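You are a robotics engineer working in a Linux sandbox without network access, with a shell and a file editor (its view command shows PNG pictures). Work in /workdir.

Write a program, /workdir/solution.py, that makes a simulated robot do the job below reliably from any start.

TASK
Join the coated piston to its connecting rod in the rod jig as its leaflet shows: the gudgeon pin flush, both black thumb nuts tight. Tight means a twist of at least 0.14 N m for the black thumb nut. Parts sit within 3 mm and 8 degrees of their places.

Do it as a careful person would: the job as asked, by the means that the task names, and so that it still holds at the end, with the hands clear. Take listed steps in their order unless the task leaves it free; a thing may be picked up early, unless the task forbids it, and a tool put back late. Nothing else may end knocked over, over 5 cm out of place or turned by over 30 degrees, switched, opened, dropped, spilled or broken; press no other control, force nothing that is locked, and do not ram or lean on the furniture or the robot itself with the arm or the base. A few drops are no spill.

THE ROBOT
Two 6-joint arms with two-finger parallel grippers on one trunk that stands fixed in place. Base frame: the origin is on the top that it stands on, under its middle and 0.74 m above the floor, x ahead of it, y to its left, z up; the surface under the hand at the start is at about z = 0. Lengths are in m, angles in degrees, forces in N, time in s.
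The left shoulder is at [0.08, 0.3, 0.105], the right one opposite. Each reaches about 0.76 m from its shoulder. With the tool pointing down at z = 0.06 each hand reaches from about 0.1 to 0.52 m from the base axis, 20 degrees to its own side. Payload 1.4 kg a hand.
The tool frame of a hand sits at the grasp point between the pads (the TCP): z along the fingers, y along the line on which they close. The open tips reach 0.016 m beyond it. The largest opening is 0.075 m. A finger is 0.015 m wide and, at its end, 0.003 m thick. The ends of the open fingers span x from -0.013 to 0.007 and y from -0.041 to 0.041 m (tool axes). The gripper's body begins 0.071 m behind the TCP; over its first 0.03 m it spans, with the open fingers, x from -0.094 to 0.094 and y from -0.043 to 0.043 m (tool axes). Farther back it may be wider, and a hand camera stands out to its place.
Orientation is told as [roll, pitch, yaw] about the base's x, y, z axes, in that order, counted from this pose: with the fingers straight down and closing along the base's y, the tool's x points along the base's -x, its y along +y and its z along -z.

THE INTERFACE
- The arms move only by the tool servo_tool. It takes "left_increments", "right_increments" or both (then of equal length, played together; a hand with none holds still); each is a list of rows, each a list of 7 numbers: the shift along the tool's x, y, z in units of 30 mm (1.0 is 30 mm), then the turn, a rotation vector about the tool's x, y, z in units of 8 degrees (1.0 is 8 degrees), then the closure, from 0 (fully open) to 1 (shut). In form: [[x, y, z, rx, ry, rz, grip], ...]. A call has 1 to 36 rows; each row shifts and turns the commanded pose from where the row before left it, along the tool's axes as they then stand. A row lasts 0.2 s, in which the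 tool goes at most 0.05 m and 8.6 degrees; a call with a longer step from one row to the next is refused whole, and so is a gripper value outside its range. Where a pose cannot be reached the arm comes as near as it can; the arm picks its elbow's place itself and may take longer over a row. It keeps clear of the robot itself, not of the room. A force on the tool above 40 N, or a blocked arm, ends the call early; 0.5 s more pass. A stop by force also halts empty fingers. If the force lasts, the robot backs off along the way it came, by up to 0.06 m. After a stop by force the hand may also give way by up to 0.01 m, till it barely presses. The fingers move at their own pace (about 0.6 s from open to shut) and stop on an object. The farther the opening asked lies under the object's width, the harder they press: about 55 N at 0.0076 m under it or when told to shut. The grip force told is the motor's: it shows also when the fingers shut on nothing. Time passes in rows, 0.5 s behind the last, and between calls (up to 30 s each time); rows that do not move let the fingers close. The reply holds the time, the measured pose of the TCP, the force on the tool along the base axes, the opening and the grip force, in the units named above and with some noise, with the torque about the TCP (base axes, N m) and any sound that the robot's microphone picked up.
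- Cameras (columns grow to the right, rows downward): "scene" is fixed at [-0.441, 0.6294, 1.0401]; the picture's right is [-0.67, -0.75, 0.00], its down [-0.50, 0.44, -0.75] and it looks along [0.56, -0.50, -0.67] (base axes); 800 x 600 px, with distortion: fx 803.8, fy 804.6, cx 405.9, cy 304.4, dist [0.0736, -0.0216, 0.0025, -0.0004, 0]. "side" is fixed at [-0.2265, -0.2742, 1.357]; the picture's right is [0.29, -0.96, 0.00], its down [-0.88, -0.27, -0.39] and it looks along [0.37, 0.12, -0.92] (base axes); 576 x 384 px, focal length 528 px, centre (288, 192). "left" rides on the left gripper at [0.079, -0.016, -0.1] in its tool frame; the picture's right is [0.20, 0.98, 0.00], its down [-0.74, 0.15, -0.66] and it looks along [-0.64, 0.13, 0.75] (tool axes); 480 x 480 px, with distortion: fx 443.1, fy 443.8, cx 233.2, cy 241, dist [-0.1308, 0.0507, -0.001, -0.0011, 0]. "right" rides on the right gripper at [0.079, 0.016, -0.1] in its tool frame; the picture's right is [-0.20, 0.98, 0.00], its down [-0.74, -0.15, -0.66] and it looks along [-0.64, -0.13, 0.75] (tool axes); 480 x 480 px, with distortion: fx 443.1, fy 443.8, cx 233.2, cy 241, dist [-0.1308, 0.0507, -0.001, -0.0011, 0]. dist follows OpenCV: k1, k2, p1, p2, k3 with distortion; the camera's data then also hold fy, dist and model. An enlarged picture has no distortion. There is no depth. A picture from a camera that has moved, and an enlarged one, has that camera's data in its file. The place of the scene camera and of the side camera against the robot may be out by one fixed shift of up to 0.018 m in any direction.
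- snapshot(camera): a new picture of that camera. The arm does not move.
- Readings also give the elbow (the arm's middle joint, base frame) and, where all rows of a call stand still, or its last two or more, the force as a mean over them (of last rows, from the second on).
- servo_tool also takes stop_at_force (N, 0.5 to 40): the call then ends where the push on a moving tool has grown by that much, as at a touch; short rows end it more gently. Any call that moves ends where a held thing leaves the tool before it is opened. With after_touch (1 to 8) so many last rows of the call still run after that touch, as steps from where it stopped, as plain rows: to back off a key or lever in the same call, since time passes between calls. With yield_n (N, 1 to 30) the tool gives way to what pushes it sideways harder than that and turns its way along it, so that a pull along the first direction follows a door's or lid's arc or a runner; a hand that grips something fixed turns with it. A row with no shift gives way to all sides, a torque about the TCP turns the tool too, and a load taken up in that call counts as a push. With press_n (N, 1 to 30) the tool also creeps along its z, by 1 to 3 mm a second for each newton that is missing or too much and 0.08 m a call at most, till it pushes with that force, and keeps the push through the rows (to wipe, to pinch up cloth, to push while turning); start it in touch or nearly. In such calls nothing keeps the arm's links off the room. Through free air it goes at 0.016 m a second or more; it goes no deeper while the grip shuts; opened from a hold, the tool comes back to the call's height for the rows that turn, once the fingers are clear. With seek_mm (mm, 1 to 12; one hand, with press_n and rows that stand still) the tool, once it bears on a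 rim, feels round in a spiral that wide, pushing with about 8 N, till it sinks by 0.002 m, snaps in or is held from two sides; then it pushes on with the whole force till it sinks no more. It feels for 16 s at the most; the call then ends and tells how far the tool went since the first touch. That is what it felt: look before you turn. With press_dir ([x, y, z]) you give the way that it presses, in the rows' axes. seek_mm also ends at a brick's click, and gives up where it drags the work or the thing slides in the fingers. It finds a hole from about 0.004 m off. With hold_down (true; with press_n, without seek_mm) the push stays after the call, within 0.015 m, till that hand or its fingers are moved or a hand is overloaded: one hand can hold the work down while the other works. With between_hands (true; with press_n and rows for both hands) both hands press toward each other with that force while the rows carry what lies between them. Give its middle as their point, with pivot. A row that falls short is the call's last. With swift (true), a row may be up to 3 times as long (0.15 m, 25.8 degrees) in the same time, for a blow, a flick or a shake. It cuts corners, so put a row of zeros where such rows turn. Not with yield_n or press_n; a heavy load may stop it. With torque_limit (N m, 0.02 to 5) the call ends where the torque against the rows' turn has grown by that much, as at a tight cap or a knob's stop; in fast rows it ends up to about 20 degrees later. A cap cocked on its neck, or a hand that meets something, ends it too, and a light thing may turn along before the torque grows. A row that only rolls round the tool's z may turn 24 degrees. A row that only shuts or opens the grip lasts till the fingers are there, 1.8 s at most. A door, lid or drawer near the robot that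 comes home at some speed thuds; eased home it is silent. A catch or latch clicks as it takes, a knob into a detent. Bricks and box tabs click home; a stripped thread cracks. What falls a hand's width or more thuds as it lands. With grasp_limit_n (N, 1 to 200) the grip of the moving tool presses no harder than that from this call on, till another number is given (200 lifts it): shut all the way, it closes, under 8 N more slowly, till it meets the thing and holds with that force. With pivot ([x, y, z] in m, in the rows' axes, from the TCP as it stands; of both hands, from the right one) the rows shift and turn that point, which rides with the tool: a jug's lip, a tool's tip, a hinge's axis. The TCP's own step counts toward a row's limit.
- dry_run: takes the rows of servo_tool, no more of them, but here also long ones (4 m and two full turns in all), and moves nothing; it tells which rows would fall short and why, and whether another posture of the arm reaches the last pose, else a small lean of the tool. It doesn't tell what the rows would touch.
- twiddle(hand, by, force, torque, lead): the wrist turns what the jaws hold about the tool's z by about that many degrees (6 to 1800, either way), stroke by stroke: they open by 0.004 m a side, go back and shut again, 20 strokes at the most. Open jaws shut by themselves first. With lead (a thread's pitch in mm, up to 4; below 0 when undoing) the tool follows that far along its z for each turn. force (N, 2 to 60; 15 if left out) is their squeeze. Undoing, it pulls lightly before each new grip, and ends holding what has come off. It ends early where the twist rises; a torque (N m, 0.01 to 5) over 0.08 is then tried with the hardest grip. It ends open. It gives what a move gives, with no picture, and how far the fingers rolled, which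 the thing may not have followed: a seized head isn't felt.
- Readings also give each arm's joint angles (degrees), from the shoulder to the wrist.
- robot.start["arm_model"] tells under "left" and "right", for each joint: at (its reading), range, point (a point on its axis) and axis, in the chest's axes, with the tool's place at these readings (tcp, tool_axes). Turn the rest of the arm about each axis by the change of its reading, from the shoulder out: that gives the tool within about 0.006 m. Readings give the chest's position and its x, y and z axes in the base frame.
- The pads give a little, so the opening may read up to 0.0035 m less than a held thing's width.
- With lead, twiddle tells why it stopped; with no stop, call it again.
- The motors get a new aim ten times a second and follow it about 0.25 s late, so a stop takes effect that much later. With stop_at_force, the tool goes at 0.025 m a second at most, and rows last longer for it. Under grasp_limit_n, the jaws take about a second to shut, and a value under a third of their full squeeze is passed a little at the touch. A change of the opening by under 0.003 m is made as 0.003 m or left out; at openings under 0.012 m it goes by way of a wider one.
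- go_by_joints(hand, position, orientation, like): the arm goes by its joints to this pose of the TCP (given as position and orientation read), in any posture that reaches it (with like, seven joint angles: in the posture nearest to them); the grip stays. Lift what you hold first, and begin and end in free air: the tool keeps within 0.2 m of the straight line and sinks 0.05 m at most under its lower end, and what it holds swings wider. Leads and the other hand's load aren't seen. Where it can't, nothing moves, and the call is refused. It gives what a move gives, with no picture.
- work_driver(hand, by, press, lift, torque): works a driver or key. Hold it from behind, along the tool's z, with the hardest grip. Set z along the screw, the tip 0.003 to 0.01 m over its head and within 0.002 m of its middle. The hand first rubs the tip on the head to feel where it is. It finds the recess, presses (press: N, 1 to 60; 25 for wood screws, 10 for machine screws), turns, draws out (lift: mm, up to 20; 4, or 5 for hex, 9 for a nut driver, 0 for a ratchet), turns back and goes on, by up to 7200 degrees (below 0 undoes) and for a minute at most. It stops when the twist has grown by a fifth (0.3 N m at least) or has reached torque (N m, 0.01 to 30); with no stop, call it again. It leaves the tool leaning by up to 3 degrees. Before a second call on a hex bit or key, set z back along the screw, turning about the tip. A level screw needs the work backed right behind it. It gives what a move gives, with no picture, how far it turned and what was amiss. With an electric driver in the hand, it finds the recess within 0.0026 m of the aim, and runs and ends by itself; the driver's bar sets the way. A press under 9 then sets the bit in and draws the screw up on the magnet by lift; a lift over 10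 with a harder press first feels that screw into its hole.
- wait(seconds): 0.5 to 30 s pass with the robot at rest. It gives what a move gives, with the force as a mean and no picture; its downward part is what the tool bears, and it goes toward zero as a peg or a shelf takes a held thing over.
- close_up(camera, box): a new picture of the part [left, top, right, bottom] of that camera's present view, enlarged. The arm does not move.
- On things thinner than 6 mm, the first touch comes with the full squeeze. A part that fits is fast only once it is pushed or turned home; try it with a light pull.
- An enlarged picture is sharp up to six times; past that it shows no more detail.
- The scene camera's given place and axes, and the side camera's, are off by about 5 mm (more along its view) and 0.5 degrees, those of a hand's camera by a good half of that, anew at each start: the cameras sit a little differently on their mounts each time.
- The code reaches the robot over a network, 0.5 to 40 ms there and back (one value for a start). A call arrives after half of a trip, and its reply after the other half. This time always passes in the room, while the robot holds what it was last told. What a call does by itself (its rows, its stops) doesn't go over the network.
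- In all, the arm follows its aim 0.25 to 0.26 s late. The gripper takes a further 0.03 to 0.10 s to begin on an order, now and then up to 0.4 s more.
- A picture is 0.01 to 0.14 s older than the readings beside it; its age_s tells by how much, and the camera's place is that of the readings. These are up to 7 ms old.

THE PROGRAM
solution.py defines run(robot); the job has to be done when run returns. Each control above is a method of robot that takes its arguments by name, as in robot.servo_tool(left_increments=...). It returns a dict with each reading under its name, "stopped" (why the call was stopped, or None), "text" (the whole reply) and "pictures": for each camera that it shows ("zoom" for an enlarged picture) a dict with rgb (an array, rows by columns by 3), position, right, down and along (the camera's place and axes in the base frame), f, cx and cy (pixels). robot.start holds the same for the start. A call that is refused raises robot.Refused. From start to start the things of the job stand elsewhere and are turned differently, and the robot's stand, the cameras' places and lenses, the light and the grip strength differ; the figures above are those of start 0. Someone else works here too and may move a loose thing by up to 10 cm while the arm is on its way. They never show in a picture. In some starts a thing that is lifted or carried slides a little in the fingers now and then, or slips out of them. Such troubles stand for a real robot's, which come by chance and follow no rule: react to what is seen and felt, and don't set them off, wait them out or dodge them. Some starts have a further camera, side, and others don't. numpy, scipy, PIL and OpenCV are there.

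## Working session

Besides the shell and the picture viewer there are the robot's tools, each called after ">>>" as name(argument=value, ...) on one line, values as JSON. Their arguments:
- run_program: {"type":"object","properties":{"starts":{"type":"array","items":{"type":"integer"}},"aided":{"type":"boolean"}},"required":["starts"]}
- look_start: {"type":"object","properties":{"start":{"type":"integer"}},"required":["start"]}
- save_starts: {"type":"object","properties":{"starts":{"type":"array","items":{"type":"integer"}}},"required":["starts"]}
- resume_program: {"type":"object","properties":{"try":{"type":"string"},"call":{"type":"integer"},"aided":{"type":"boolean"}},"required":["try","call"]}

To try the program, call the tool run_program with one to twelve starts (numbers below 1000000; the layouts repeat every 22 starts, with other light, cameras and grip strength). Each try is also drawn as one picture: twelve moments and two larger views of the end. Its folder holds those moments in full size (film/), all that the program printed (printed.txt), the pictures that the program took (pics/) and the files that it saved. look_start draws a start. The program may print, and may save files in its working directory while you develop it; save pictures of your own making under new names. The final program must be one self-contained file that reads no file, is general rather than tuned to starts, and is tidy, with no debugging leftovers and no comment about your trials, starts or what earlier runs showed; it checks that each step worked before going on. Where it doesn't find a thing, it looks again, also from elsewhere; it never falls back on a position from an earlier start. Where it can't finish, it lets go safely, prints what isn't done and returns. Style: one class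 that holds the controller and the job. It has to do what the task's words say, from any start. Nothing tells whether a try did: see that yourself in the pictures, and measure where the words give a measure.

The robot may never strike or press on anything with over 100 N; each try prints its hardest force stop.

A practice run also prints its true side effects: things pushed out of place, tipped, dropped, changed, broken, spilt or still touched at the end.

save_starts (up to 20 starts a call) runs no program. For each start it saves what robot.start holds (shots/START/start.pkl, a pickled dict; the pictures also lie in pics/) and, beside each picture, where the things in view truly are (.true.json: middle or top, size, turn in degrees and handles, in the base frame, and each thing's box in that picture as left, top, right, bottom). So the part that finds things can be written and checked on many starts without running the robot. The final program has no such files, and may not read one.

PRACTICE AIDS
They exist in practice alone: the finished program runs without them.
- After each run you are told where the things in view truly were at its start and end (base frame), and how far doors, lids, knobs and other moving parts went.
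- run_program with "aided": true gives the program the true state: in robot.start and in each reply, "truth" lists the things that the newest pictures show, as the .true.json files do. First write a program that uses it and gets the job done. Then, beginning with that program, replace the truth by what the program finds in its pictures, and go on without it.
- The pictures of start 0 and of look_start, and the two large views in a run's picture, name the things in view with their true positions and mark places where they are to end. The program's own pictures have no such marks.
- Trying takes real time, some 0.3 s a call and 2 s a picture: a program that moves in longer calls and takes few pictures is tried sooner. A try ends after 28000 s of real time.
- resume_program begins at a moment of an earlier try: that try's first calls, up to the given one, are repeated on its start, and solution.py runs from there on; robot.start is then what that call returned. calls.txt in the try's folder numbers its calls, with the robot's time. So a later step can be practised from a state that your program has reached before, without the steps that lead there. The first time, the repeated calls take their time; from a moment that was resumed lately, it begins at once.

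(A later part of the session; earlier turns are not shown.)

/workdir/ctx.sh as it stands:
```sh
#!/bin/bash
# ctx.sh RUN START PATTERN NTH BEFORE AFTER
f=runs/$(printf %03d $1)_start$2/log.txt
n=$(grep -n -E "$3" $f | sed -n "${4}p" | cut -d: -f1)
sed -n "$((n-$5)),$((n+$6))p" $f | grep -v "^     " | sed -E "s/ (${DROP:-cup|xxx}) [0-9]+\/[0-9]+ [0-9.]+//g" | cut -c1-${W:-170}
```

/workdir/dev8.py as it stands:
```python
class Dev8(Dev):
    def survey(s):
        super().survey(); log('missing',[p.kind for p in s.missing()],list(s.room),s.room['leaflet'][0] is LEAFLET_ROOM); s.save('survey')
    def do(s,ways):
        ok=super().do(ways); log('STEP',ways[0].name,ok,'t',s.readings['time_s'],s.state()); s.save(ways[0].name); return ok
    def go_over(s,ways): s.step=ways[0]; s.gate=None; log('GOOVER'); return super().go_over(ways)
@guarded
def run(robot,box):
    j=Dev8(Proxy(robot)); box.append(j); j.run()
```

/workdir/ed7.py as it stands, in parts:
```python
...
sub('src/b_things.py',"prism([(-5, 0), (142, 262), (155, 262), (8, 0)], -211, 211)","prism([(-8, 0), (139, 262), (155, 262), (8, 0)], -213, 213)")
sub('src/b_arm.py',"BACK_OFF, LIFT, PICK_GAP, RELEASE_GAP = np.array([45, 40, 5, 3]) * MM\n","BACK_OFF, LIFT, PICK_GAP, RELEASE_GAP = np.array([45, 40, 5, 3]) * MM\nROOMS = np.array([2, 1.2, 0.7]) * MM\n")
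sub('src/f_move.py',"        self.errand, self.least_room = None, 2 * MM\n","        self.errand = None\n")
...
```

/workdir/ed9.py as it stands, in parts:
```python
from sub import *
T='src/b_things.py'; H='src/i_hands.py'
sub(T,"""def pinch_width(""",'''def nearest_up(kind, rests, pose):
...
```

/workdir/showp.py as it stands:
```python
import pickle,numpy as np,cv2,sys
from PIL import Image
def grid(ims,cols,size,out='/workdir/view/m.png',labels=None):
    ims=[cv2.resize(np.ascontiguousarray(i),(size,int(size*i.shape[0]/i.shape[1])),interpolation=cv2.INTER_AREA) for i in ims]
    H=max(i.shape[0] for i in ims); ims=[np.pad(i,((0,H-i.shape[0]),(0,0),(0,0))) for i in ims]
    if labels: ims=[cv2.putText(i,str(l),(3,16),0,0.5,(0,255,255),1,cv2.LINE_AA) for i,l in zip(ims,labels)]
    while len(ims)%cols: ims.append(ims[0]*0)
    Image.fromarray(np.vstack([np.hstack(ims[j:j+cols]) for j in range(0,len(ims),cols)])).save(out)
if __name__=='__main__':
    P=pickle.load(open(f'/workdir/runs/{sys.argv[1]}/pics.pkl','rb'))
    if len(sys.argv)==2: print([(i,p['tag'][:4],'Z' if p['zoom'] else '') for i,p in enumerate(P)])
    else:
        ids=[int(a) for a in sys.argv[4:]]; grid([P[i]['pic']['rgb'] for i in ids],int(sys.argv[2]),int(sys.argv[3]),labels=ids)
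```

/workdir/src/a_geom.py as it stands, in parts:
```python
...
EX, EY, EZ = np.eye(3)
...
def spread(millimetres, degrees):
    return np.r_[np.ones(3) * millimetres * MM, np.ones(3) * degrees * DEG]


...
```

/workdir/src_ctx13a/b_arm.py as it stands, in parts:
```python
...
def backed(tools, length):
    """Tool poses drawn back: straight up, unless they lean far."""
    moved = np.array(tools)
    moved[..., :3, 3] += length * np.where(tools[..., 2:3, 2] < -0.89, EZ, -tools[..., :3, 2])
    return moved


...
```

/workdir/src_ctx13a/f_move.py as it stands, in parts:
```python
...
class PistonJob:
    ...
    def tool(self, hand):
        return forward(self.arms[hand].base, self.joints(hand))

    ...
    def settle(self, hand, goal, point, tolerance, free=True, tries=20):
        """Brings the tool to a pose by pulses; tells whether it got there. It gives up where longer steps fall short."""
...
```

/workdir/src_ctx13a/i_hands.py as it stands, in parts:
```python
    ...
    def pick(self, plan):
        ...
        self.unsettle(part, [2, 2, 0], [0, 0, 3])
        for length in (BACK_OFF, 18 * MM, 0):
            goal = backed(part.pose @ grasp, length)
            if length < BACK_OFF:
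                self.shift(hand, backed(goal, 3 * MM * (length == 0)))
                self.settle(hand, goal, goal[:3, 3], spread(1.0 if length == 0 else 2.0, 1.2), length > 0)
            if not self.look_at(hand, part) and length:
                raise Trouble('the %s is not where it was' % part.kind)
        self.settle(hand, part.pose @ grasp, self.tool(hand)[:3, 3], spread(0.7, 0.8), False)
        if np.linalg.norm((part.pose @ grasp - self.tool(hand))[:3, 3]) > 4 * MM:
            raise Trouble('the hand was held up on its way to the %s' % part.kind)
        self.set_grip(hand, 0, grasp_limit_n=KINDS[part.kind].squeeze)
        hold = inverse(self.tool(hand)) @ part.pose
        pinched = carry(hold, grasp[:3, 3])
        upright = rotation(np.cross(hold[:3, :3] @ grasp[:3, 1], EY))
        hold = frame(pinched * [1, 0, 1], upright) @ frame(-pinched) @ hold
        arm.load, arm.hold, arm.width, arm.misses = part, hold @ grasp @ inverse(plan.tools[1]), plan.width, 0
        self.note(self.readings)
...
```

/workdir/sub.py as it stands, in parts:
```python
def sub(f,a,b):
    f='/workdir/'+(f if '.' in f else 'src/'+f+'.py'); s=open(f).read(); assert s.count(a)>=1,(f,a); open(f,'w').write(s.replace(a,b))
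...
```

```bash
cd /workdir && W=170 ./ctx.sh 32 34 "shell is not where" 1 7 3; W=170 ./ctx.sh 29 12 "^PICK shell" 1 0 10;  python off.py 33 3 400 56:242,243,244; cp view/m.png view/a.png; N=$(grep -B4 "shell is not where" runs/032_start34/log.txt | grep -o "#[0-9]*" | tr -d '#' | paste -sd,); python off.py 32 3 400 34:$N; python - <<'E'
import cv2,numpy as np
a=cv2.imread('/workdir/view/a.png'); b=cv2.imread('/workdir/view/m.png'); w=max(a.shape[1],b.shape[1])
cv2.imwrite('/workdir/view/m.png',np.vstack([np.pad(x,((0,0),(0,w-x.shape[1]),(0,0))) for x in (a,b)]))
E
```

```text
CHECKPOINT gudgeon pin call 656 t 973.5 cpu 213
 open_up shell right 14.1 room 2.0 2s
PICK shell lower shell right 17.9 at [ 221.13 -181.62   21.5 ] tilts [28, 18] tcp [11.84  0.    3.05] z [ 0.34  0.   -0.94] x [-0.94  0.   -0.34] way [0. 0. 1.] cpu 216
  grip right 30.8 -> 31.1 0.0
  #232 r   jig 62/695 1.8 !she* 39/272 5.1
TROUBLE the shell is not where it was
REGROUP lower shell
  ident shell True 0.5 #234 score 0.80 shown 1.00 colour 0.44 around 0.00 [ 221.22 -177.8    24.88]
regrouped; missing []
PICK shell lower shell right 19.1 at [ 219.07 -182.83   21.55] tilts [21, 28] tcp [-22.25   0.    -1.31] z [ 0.5  -0.   -0.87] x [-0.87  0.   -0.5 ] way [0. 0. 1.] cpu 19
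  grip right 30.8 -> 31.0 0.1
  #224 r   jig 58/664 1.8 she 74/247 1.9
  settle True 1 2.0 -> [-0.20 -0.40 -0.87 | 0.12 -0.05  0.08] F [2.0, -0.5, -0.6]
  #225 r   jig 63/577 1.0 she 70/238 0.5
  settle True 2 5.2 -> [-0.18 -0.28  0.00 | 0.04  0.27  0.07] F [0.7, 0.6, -0.1]
  #226 r   jig 63/483 0.9 !she* 31/320 13.2
  settle True 0 0.6 -> [-0.41 -0.33 -0.22 | 0.02  0.25  0.15] F [0.7, 0.6, -0.1]
  grip right 0.0 -> 0.0 16.2
TROUBLE the shell is not in the hand
REGROUP lower shell
```

View /workdir/view/m.png

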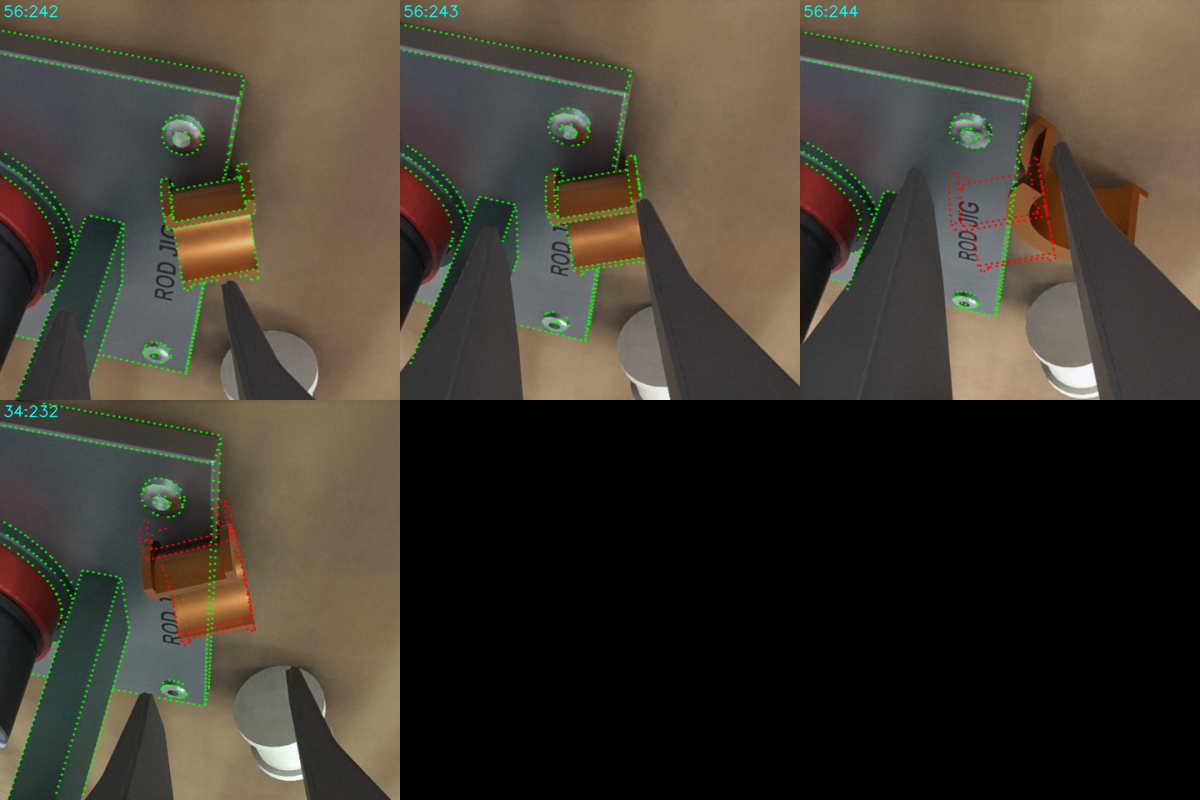

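```bash
cd /workdir && python - <<'E'
from sub import *
sub('src/b_arm.py','''    """Tool poses drawn back: straight up, unless they lean far."""
    moved = np.array(tools)
    moved[..., :3, 3] += length * np.where(tools[..., 2:3, 2] < -0.89, EZ, -tools[..., :3, 2])''','''    """Tool poses drawn back: upward in the plane between the fingers, unless they lean far."""
    moved, upward = np.array(tools), EZ - tools[..., 2:3, 1] * tools[..., :3, 1]
    moved[..., :3, 3] += length * np.where(tools[..., 2:3, 2] < -0.89, upward, -tools[..., :3, 2])''')
sub('src/i_hands.py','''        self.settle(hand, part.pose @ grasp, self.tool(hand)[:3, 3], spread(0.7, 0.8), False)
''','''        for tolerance in (spread(0.7, 0.8), spread(2, 1.5)):
            self.settle(hand, part.pose @ grasp, self.tool(hand)[:3, 3], tolerance, False)
''')
E
DROP="cup|jig" W=125 ./ctx.sh 33 31 "rod has slid" 1 62 14 | grep -v " r \[" | cut -c1-120; grep "^PICK rod" runs/033_start31/log.txt runs/033_start58/log.txt| cut -c1-190
```

```text
  settle False 1 2.5 -> [-0.46 -1.24  1.56 |-0.59 -0.32 -2.74] F [0.2, -0.6, -0.4]
  #255 l [-0.18  0.07  3.11 | 0.51  0.36  2.51]  rod 58/526 0.1
  settle False 1 2.4 -> [ 0.40 -0.76  1.70 |-0.59 -0.35 -2.55] F [-2.5, 0.4, -0.4]
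  #257 l [-0.33  0.16  3.09 | 0.54  0.37  2.38]  rod 59/526 0.1
  settle False 1 2.4 -> [ 0.41 -0.73  1.74 |-0.57 -0.26 -2.66] F [-1.2, 0.6, -2.1]
  #259 l [-0.25  0.33  3.11 | 0.56  0.31  2.50]  rod 59/526 0.1
  settle False 1 2.3 -> [ 0.45 -0.86  1.76 |-0.58 -0.30 -2.34] F [-0.5, 0.3, -2.5]
  #261 l [-0.36  0.35  3.03 | 0.58  0.30  2.20]  rod 59/524 0.0
  settle False 1 2.4 -> [ 0.17 -1.24  1.76 |-0.52 -0.30 -2.57] F [-0.7, 0.5, -3.0]
  #263 l [-0.22  0.71  3.06 | 0.52  0.33  2.38]  rod 59/523 0.0
  settle False 1 2.4 -> [-0.14 -0.83  1.57 |-0.51 -0.27 -2.56] F [-1.1, 0.9, -1.6]
  #265 l [ 0.11  0.38  3.24 | 0.49  0.29  2.44]  rod 59/523 0.1
  settle False 1 2.2 -> [-0.11 -1.03  1.65 |-0.57 -0.27 -2.31] F [0.3, 0.8, -2.1]
  #267 l [-0.00  0.48  3.18 | 0.54  0.35  2.20]  rod 59/525 0.0
  settle False 4 2.7 -> [-0.37  0.38 -2.03 |-0.01 -0.13 -1.89] F [-2.4, 0.6, -2.7]
  #269 l [ 0.16  0.05  3.37 | 0.65  0.18  2.23]  rod 59/526 0.8
  settle False 8 2.8 -> [-0.34  0.70 -2.15 |-0.37  0.36 -2.06] F [-0.5, 1.0, -0.6]
  SHOVE [ 0.    1.32  1.01  3.27 -0.14 -0.02] left [-0.33  1.08 -1.83 | 0.08 -0.18 -0.93] F [-1.7, 0.0, -1.6]
  #271 l [ 0.34 -0.74  3.09 | 0.39 -0.00  2.16]  rod 61/532 1.4
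  settle False 2 2.5 -> [ 0.09 -0.64  1.53 |-0.66  0.05 -2.44] F [-0.8, 0.0, -2.5]
  #273 l [ 0.14  0.29  3.00 | 0.70 -0.01  2.63]  rod 61/533 0.2
  settle False 1 2.6 -> [ 0.26 -0.50  1.87 |-0.84  0.10 -2.54] F [-0.1, 0.4, -2.3]
  #275 l [-0.16 -0.10  2.90 | 0.79 -0.05  2.49]  rod 61/528 0.1
  settle False 6 2.7 -> [ 0.14 -0.51  1.84 |-0.74  0.13 -2.78] F [-0.7, -0.2, -1.3]
  #277 l [ 0.15  0.72  2.87 | 0.80 -0.04  2.71]  rod 61/533 0.1
  settle False 1 2.6 -> [ 0.13 -1.05  1.76 |-0.86  0.01 -2.69] F [-1.2, -0.4, -1.3]
  #279 l [ 0.03  0.62  3.17 | 0.84  0.02  2.64]  rod 61/526 0.1
  settle False 1 2.6 -> [-0.43 -1.63  1.52 |-0.84  0.07 -2.87] F [-1.7, 1.8, -1.1]
  #281 l [ 0.12  0.58  3.27 | 0.78 -0.05  2.76]  rod 61/526 0.1
  settle False 1 2.4 -> [ 0.45 -0.70  1.27 |-0.92 -0.01 -2.48] F [0.3, 1.3, -1.7]
  #283 l [-0.09  0.56  3.71 | 0.95  0.07  2.42]  rod 61/531 0.0
  settle False 1 2.2 -> [-0.19 -1.15  0.92 |-0.93  0.08 -2.59] F [-0.6, 1.2, -2.2]
  #285 l [ 0.02  0.53  3.75 | 0.90 -0.00  2.45]  rod 61/530 0.1
  settle False 1 2.2 -> [-0.03 -1.27  1.08 |-0.93  0.08 -2.56] F [-0.9, 1.1, -1.2]
  #287 l [ 0.01  0.72  3.75 | 0.91 -0.03  2.49]  rod 61/533 0.1
  settle False 1 2.2 -> [-0.41 -1.51  1.02 |-0.89  0.03 -2.73] F [0.3, -1.2, -1.2]
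  #289 l [ 0.31  1.05  3.81 | 0.94  0.02  2.65]  rod 61/530 0.1
  settle False 3 3.6 -> [-0.64 -0.24 -2.52 |-0.54  0.25 -2.52] F [-0.5, 0.4, -0.6]
  #291 l [ 0.33  0.09  3.89 | 0.81 -0.16  2.56]  rod 61/530 0.6
  settle False 8 3.3 -> [-0.36  1.12 -2.66 |-0.09  0.81 -1.76] F [-1.4, 1.1, -2.6]
  SHOVE [ 0.    1.32  0.97  3.15 -0.34 -0.04] left [-0.66  1.01 -2.38 | 0.19  0.30 -0.51] F [-1.5, -0.1, -0.5]
  #293 l [ 0.63 -0.52  3.60 | 0.57 -0.50  1.73]  rod* 60/505 2.4
TROUBLE the rod has slid in the fingers
REGROUP rod
  STOPPED left stopped in row 29 (left hand): the held thing left the tool; the commanded pose is now the measured one [
TROUBLE in regroup olution.py", line 2018, in put_down
    self.carry_to(hand, frame(EZ * LIFT) @ pose)
    ~~~~~~~~~~~~~^^^^^^^^^^^^^^^^^^^^^^^^^^^^^^^
  File "solution.py", line 1985, in carry_to
    self.check_grip(hand)
    ~~~~~~~~~~~~~~~^^^^^^
  File "solution.py", line 1970, in check_grip
    raise Trouble('the %s is not in the hand' % self.arms[hand].load.kind)
<run_path>.Trouble: the rod is not in the hand

REGROUP rod
  grip left 67.0 -> 67.3 0.0
runs/033_start31/log.txt:PICK rod rod left 16.5 at [333.42 115.67   7.8 ] tilts [0, 89] tcp [ 0.  10.7 88.5] z [ 0. -1.  0.] x [ 0. -0. -1.] way [0. 0. 1.] cpu 73
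runs/033_start31/log.txt:PICK rod RELAY right 12.6 at [479.57 -18.25   7.95] tilts [9, 9] tcp [ 0.   10.54 28.14] z [-0.   -0.98  0.17] x [0.   0.17 0.98] way None cpu 152
runs/033_start31/log.txt:PICK rod rod left 14.8 at [222.03 -58.48   8.24] tilts [1, 90] tcp [ 0.  10.7 91. ] z [ 0. -1.  0.] x [ 0. -0. -1.] way [0. 0. 1.] cpu 155
runs/033_start31/log.txt:PICK rod rod right 16.0 at [220.7  -58.44   8.26] tilts [25, 64] tcp [ 0.   -9.7  95.52] z [ 0.    0.91 -0.42] x [0.   0.42 0.91] way [0. 0. 1.] cpu 161
runs/033_start58/log.txt:PICK rod RELAY left 17.2 at [395.41  63.04   8.3 ] tilts [0, 0] tcp [ 0.  12.2 27.5] z [ 0. -1.  0.] x [ 0. -0. -1.] way None cpu 145
runs/033_start58/log.txt:PICK rod rod left 17.2 at [207.35 -60.75   7.53] tilts [4, 85] tcp [ 0.   10.88 89.44] z [ 0.   -1.   -0.09] x [ 0.    0.09 -1.  ] way [0. 0. 1.] cpu 148
runs/033_start58/log.txt:PICK rod rod right 16.1 at [207.67 -72.97   8.68] tilts [20, 69] tcp [  0.   -10.05  94.66] z [ 0.    0.94 -0.34] x [0.   0.34 0.94] way [0. 0. 1.] cpu 162
```

```bash
cd /workdir && ls && cat build.sh && diff -r src src_ctx13a | head -80
```

```text
__pycache__
ba.py
build.sh
cal10.pkl
camu.py
ctx.sh
dev0.py
dev1.py
dev2.py
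dev3.py
dev4.py
dev5.py
dev6.py
dev7.py
dev8.py
dev9.py
dev_r.py
devlib.py
devtail.py
dv.py
e1.py
e11.py
e12.py
e13.py
e2.py
e3.py
e4.py
ed1.py
ed10.py
ed11.py
ed2.py
ed3.py
ed4.py
ed5.py
ed6.py
ed7.py
ed8.py
ed9.py
finger.pkl
jig.pkl
jigs.pkl
kin.py
mem.txt
mk.sh
mont.py
new_hands.txt
nuts.py
o1.txt
o2.txt
o43a.txt
o43b.txt
off.py
parts.pkl
parts2.pkl
parts_p.py
pics
play.pkl
plot.py
prof
pulserows.pkl
runs
shots
showp.py
solution.py
src
src_ctx10
src_ctx11
src_ctx12a
src_ctx13a
src_ctx2
src_ctx7
src_ctx8
src_ctx9
start0
sub.py
t1.py
t10.py
t100.py
t101.py
t102.py
t11.py
t12.py
t13.py
t14.py
t15.py
t16.py
t17.py
t18.py
t19.py
t2.py
t20.py
t21.py
t22.py
t23.py
t24.py
t25.py
t26.py
t27.py
t28.py
t29.py
t3.py
t30.py
t31.py
t32.py
t33.py
t34.py
t35.py
t36.py
t37.py
t38.py
t39.py
t4.py
t40.py
t41.py
t42.py
t43.py
t5.py
t50.py
t51.py
t52.py
t53.py
t54.py
t55.py
t56.py
t57.py
t58.py
t59.py
t6.py
t60.py
t61.py
t62.py
t63.py
t64.py
t65.py
t66.py
t67.py
t7.py
t70.py
t71.py
t72.py
t73.py
t74.py
t8.py
t80.py
t81.py
t82.py
t83.py
t84.py
t85.py
t86.py
t87.py
t88.py
t89.py
t9.py
t90.py
t91.py
t92.py
t93.py
t94.py
t95.py
t96.py
t97.py
t98.py
view
which.txt
z13.pkl
#!/bin/bash
# usage: build.sh [dev tail file]
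cd /workdir
if [ -n "$1" ]; then T="devtail.py $1"; else T=src/z_run.py; fi
cat src/a_*.py src/b_arm.py src/b_models.py src/b_things.py src/c_vision.py src/c_find.py src/[d-y]_*.py $T > solution.py; python -c "import solution"
diff -r src/b_arm.py src_ctx13a/b_arm.py
118,120c118,120
<     """Tool poses drawn back: upward in the plane between the fingers, unless they lean far."""
<     moved, upward = np.array(tools), EZ - tools[..., 2:3, 1] * tools[..., :3, 1]
<     moved[..., :3, 3] += length * np.where(tools[..., 2:3, 2] < -0.89, upward, -tools[..., :3, 2])
---
>     """Tool poses drawn back: straight up, unless they lean far."""
>     moved = np.array(tools)
>     moved[..., :3, 3] += length * np.where(tools[..., 2:3, 2] < -0.89, EZ, -tools[..., :3, 2])
diff -r src/i_hands.py src_ctx13a/i_hands.py
184,185c184
<         for tolerance in (spread(0.7, 0.8), spread(2, 1.5)):
<             self.settle(hand, part.pose @ grasp, self.tool(hand)[:3, 3], tolerance, False)
---
>         self.settle(hand, part.pose @ grasp, self.tool(hand)[:3, 3], spread(0.7, 0.8), False)
```

```bash
cd /workdir && sed -n 150,215p src/i_hands.py && grep -n "def settle" -A62 src/f_move.py
```

```text
        distances = cKDTree(body_points([body for tool in tools for body in hand_bodies(tool, plan.width)], 6 * MM)).query
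        part = min(parts, key=lambda each: distances(carry(each.pose, each.shape.points))[0].min())
        for rests in (KINDS[part.kind].rests, KINDS[part.kind].rare):
            poses = (pose for pose in islice(self.free_poses(part, rests), 200) if distances(pose[:3, 3])[0] > 0.1)
            leg = self.plan_leg(part, self.table_stop(part.pose), islice(poses, 12), self.surroundings(part))
            if leg:
                self.pick(leg)
                self.put_down(leg.hand, leg.stops[1].pose)
                self.errand = errand
                return True
        return False

    # ------------------------------------------------------------ taking a part and putting it down

    def go(self, hand, tool):
        joints = backward(self.arms[hand].base, tool)
        if self.margin(hand, joints) < -1 or not self.travel(hand, joints):
            raise Trouble('the %s hand found no way' % hand)

    def pick(self, plan):
        """Takes a part as planned, watching it on the way in, and lifts it."""
        hand, part, grasp, arm = plan.hand, plan.part, plan.tools[0], self.arms[plan.hand]
        self.errand = plan
        self.park(OTHER[hand])
        self.set_grip(hand, plan.width + 2 * PICK_GAP)
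        self.go(hand, backed(part.pose @ grasp, BACK_OFF))
        self.unsettle(part, [2, 2, 0], [0, 0, 3])
        for length in (BACK_OFF, 18 * MM, 0):
            goal = backed(part.pose @ grasp, length)
            if length < BACK_OFF:
                self.shift(hand, backed(goal, 3 * MM * (length == 0)))
                self.settle(hand, goal, goal[:3, 3], spread(1.0 if length == 0 else 2.0, 1.2), length > 0)
            if not self.look_at(hand, part) and length:
                raise Trouble('the %s is not where it was' % part.kind)
        for tolerance in (spread(0.7, 0.8), spread(2, 1.5)):
            self.settle(hand, part.pose @ grasp, self.tool(hand)[:3, 3], tolerance, False)
        if np.linalg.norm((part.pose @ grasp - self.tool(hand))[:3, 3]) > 4 * MM:
            raise Trouble('the hand was held up on its way to the %s' % part.kind)
        self.set_grip(hand, 0, grasp_limit_n=KINDS[part.kind].squeeze)
        hold = inverse(self.tool(hand)) @ part.pose
        pinched = carry(hold, grasp[:3, 3])
        upright = rotation(np.cross(hold[:3, :3] @ grasp[:3, 1], EY))
        hold = frame(pinched * [1, 0, 1], upright) @ frame(-pinched) @ hold
        arm.load, arm.hold, arm.width, arm.misses = part, hold @ grasp @ inverse(plan.tools[1]), plan.width, 0
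        self.note(self.readings)
        self.unsettle(part, [1.5, 0.7, 1.5], [1.5, 3, 1.5], self.tool(hand)[:3, :3], anew=True)
        self.check_grip(hand)
        self.shift(hand, frame(plan.stops[0].move) @ self.tool(hand))
        self.check_grip(hand)
        self.look_at(hand, part)

    def holds(self, hand):
        return -4.5 * MM < self.arms[hand].opening - self.arms[hand].width < 3 * MM

    def check_grip(self, hand):
        if not self.holds(hand):
            raise Trouble('the %s is not in the hand' % self.arms[hand].load.kind)

    def check_hold(self, hand, step):
        """Checks that a part which has slid in the fingers can still be set in."""
        arm = self.arms[hand]
        if np.abs(pose_twist(arm.hold @ self.errand.tools[1]) / spread(2.5, 5)).max() > 1:
            obstacles, stop = self.surroundings(arm.load)[hand], self.jig_stop(step, step.drop)
            tools = self.aim(hand, step, step.drop)[None]
            if self.rate(hand, tools, stop, arm.width + 2 * RELEASE_GAP, obstacles, 0.6 * MM)[0] == -np.inf:
                raise Trouble('the %s has slid in the fingers' % arm.load.kind)
141:    def settle(self, hand, goal, point, tolerance, free=True, tries=20):
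142-        """Brings the tool to a pose by pulses; tells whether it got there. It gives up where longer steps fall short."""
143-        arm, held_up = self.arms[hand], 0
144-        learnt = arm.breaks.copy(), arm.sag
145-        for _ in range(tries):
146-            gap, start = self.error(hand, goal, point, tolerance), self.joints(hand)
147-            if np.linalg.norm(gap) < 1 or held_up > 2 * free:
148-                break
149-            wanted = steadiest_move(self.scales(tolerance) @ joint_effects(arm.base, start, point), gap)
150-            if np.abs(wanted).max() > DEG or np.abs(wanted[BREAKS == 0]).max() > 0.15 * DEG:
151-                wanted *= np.abs(wanted) > BREAKS / 3
152-                held_up += 3 * (not self.glide(hand, [start + wanted], free))
153-                held_up += np.abs(start + wanted - self.joints(hand)).max() > 0.8 * DEG
154-            else:
155-                held_up += 3 * (not self.pulse(hand, wanted * (BREAKS > 0)))
156-        there = np.linalg.norm(self.error(hand, goal, point, tolerance)) < 1
157-        if not there and (held_up > 2 or not free):
158-            arm.breaks, arm.sag = learnt
159-        return there
160-
161-    def advance(self, hand, goal, point, tolerance, free, way, force):
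162-        """Takes a short step along a way, with a force added if it sticks; tells whether the tool came on."""
163-        def left():
164-            return gap_at(point, self.tool(hand), goal)[:3] @ way
165-
166-        enough = max(1.2 * MM, left() - MM)
167-        self.settle(hand, goal, point, tolerance, free, 16 if free else 8)
168-        if left() > enough and force:
169-            push = force * way @ joint_effects(self.arms[hand].base, self.joints(hand), point)[:3] / STIFFNESS
170-            self.shift(hand, goal, 8 * MM, False, push)
171-        return left() < enough
172-
173-    def straight(self, hand, goal, length):
174-        """Tool poses on the straight line to a goal, about a length apart."""
175-        start = self.tool(hand)
176-        twist = pose_twist(inverse(start) @ goal)
177-        count = int(np.linalg.norm(twist * FINE_WEIGHTS) / length) + 1
178-        return np.array([start @ twist_pose(twist * k / count) for k in range(1, count + 1)])
179-
180-    def shift(self, hand, goal, length=4 * MM, free=True, push=0):
181-        """Glides on a straight line to a pose of the tool, about a length a row."""
182-        path = backward(self.arms[hand].base, self.straight(hand, goal, length))
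183-        return (self.margin(hand, path) > -3).all() and self.glide(hand, path, free, push)
184-
185-    def set_grip(self, hand, opening, **options):
186-        arm = self.arms[hand]
187-        self.anchor(hand)
188-        arm.grip = float(np.clip(1 - opening / WIDEST, 0, 1))
189-        self.play(hand, [arm.command] * 3, **options)
190-
191-    # ------------------------------------------------------------ keeping clear
192-
193-    def bodies(self, hand):
194-        arm = self.arms[hand]
195-        return arm_bodies(hand, arm.base, self.joints(hand), arm.opening)
196-
197-    def trunk(self):
198-        shift = np.mean([arm.errors[SHIFT] for arm in self.arms.values()], axis=0)
199-        return [(MAST, frame(shift))] + [(BASE_PLATE, arm.base) for arm in self.arms.values()]
200-
201-    def things(self, *without):
202-        """The jig and the parts, as far as they have been found, as bodies."""
203-        return [(thing.shape, thing.pose) for thing in [self.jig, *self.parts]
```

```bash
cd /workdir && ./build.sh dev8.py && (time python t43.py 33:56 33:22 > o43a.txt 2>&1 & time python t43.py 32:34 33:31 > o43b.txt 2>&1; wait); cut -c1-200 o43a.txt | tail -40; cut -c1-200 o43b.txt | tail -40
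```

```text
33:56 cup r17, piston r19, rod l15, pin r16, push l9, push r9, shell r18, spool r20, shell r12, cap r19, nut r18, nut r16 56s
33:22 cup r17, piston r19, rod l15, pin r15, push l9, push r9, shell r19, spool r19, shell r13, cap~ r18, cap r19, nut r18, nut r18 62s
32:34 cup r17, piston r19, rod l16, pin r16, push l9, push r9, shell r18, spool r20, shell r12, cap r19, nut r18, nut r16 55s
33:31 cup r17, piston r18, rod l16, pin r18, push l9, push r9, shell r19, spool r22, shell r14, cap r19, nut r18, nut r17 47s
real	1m43.203s
user	1m41.143s
sys	0m0.149s

real	1m59.330s
user	1m56.868s
sys	0m0.172s
```

```bash
cd /workdir && cp -r src src_ctx14a
```

```text
(no output)
```

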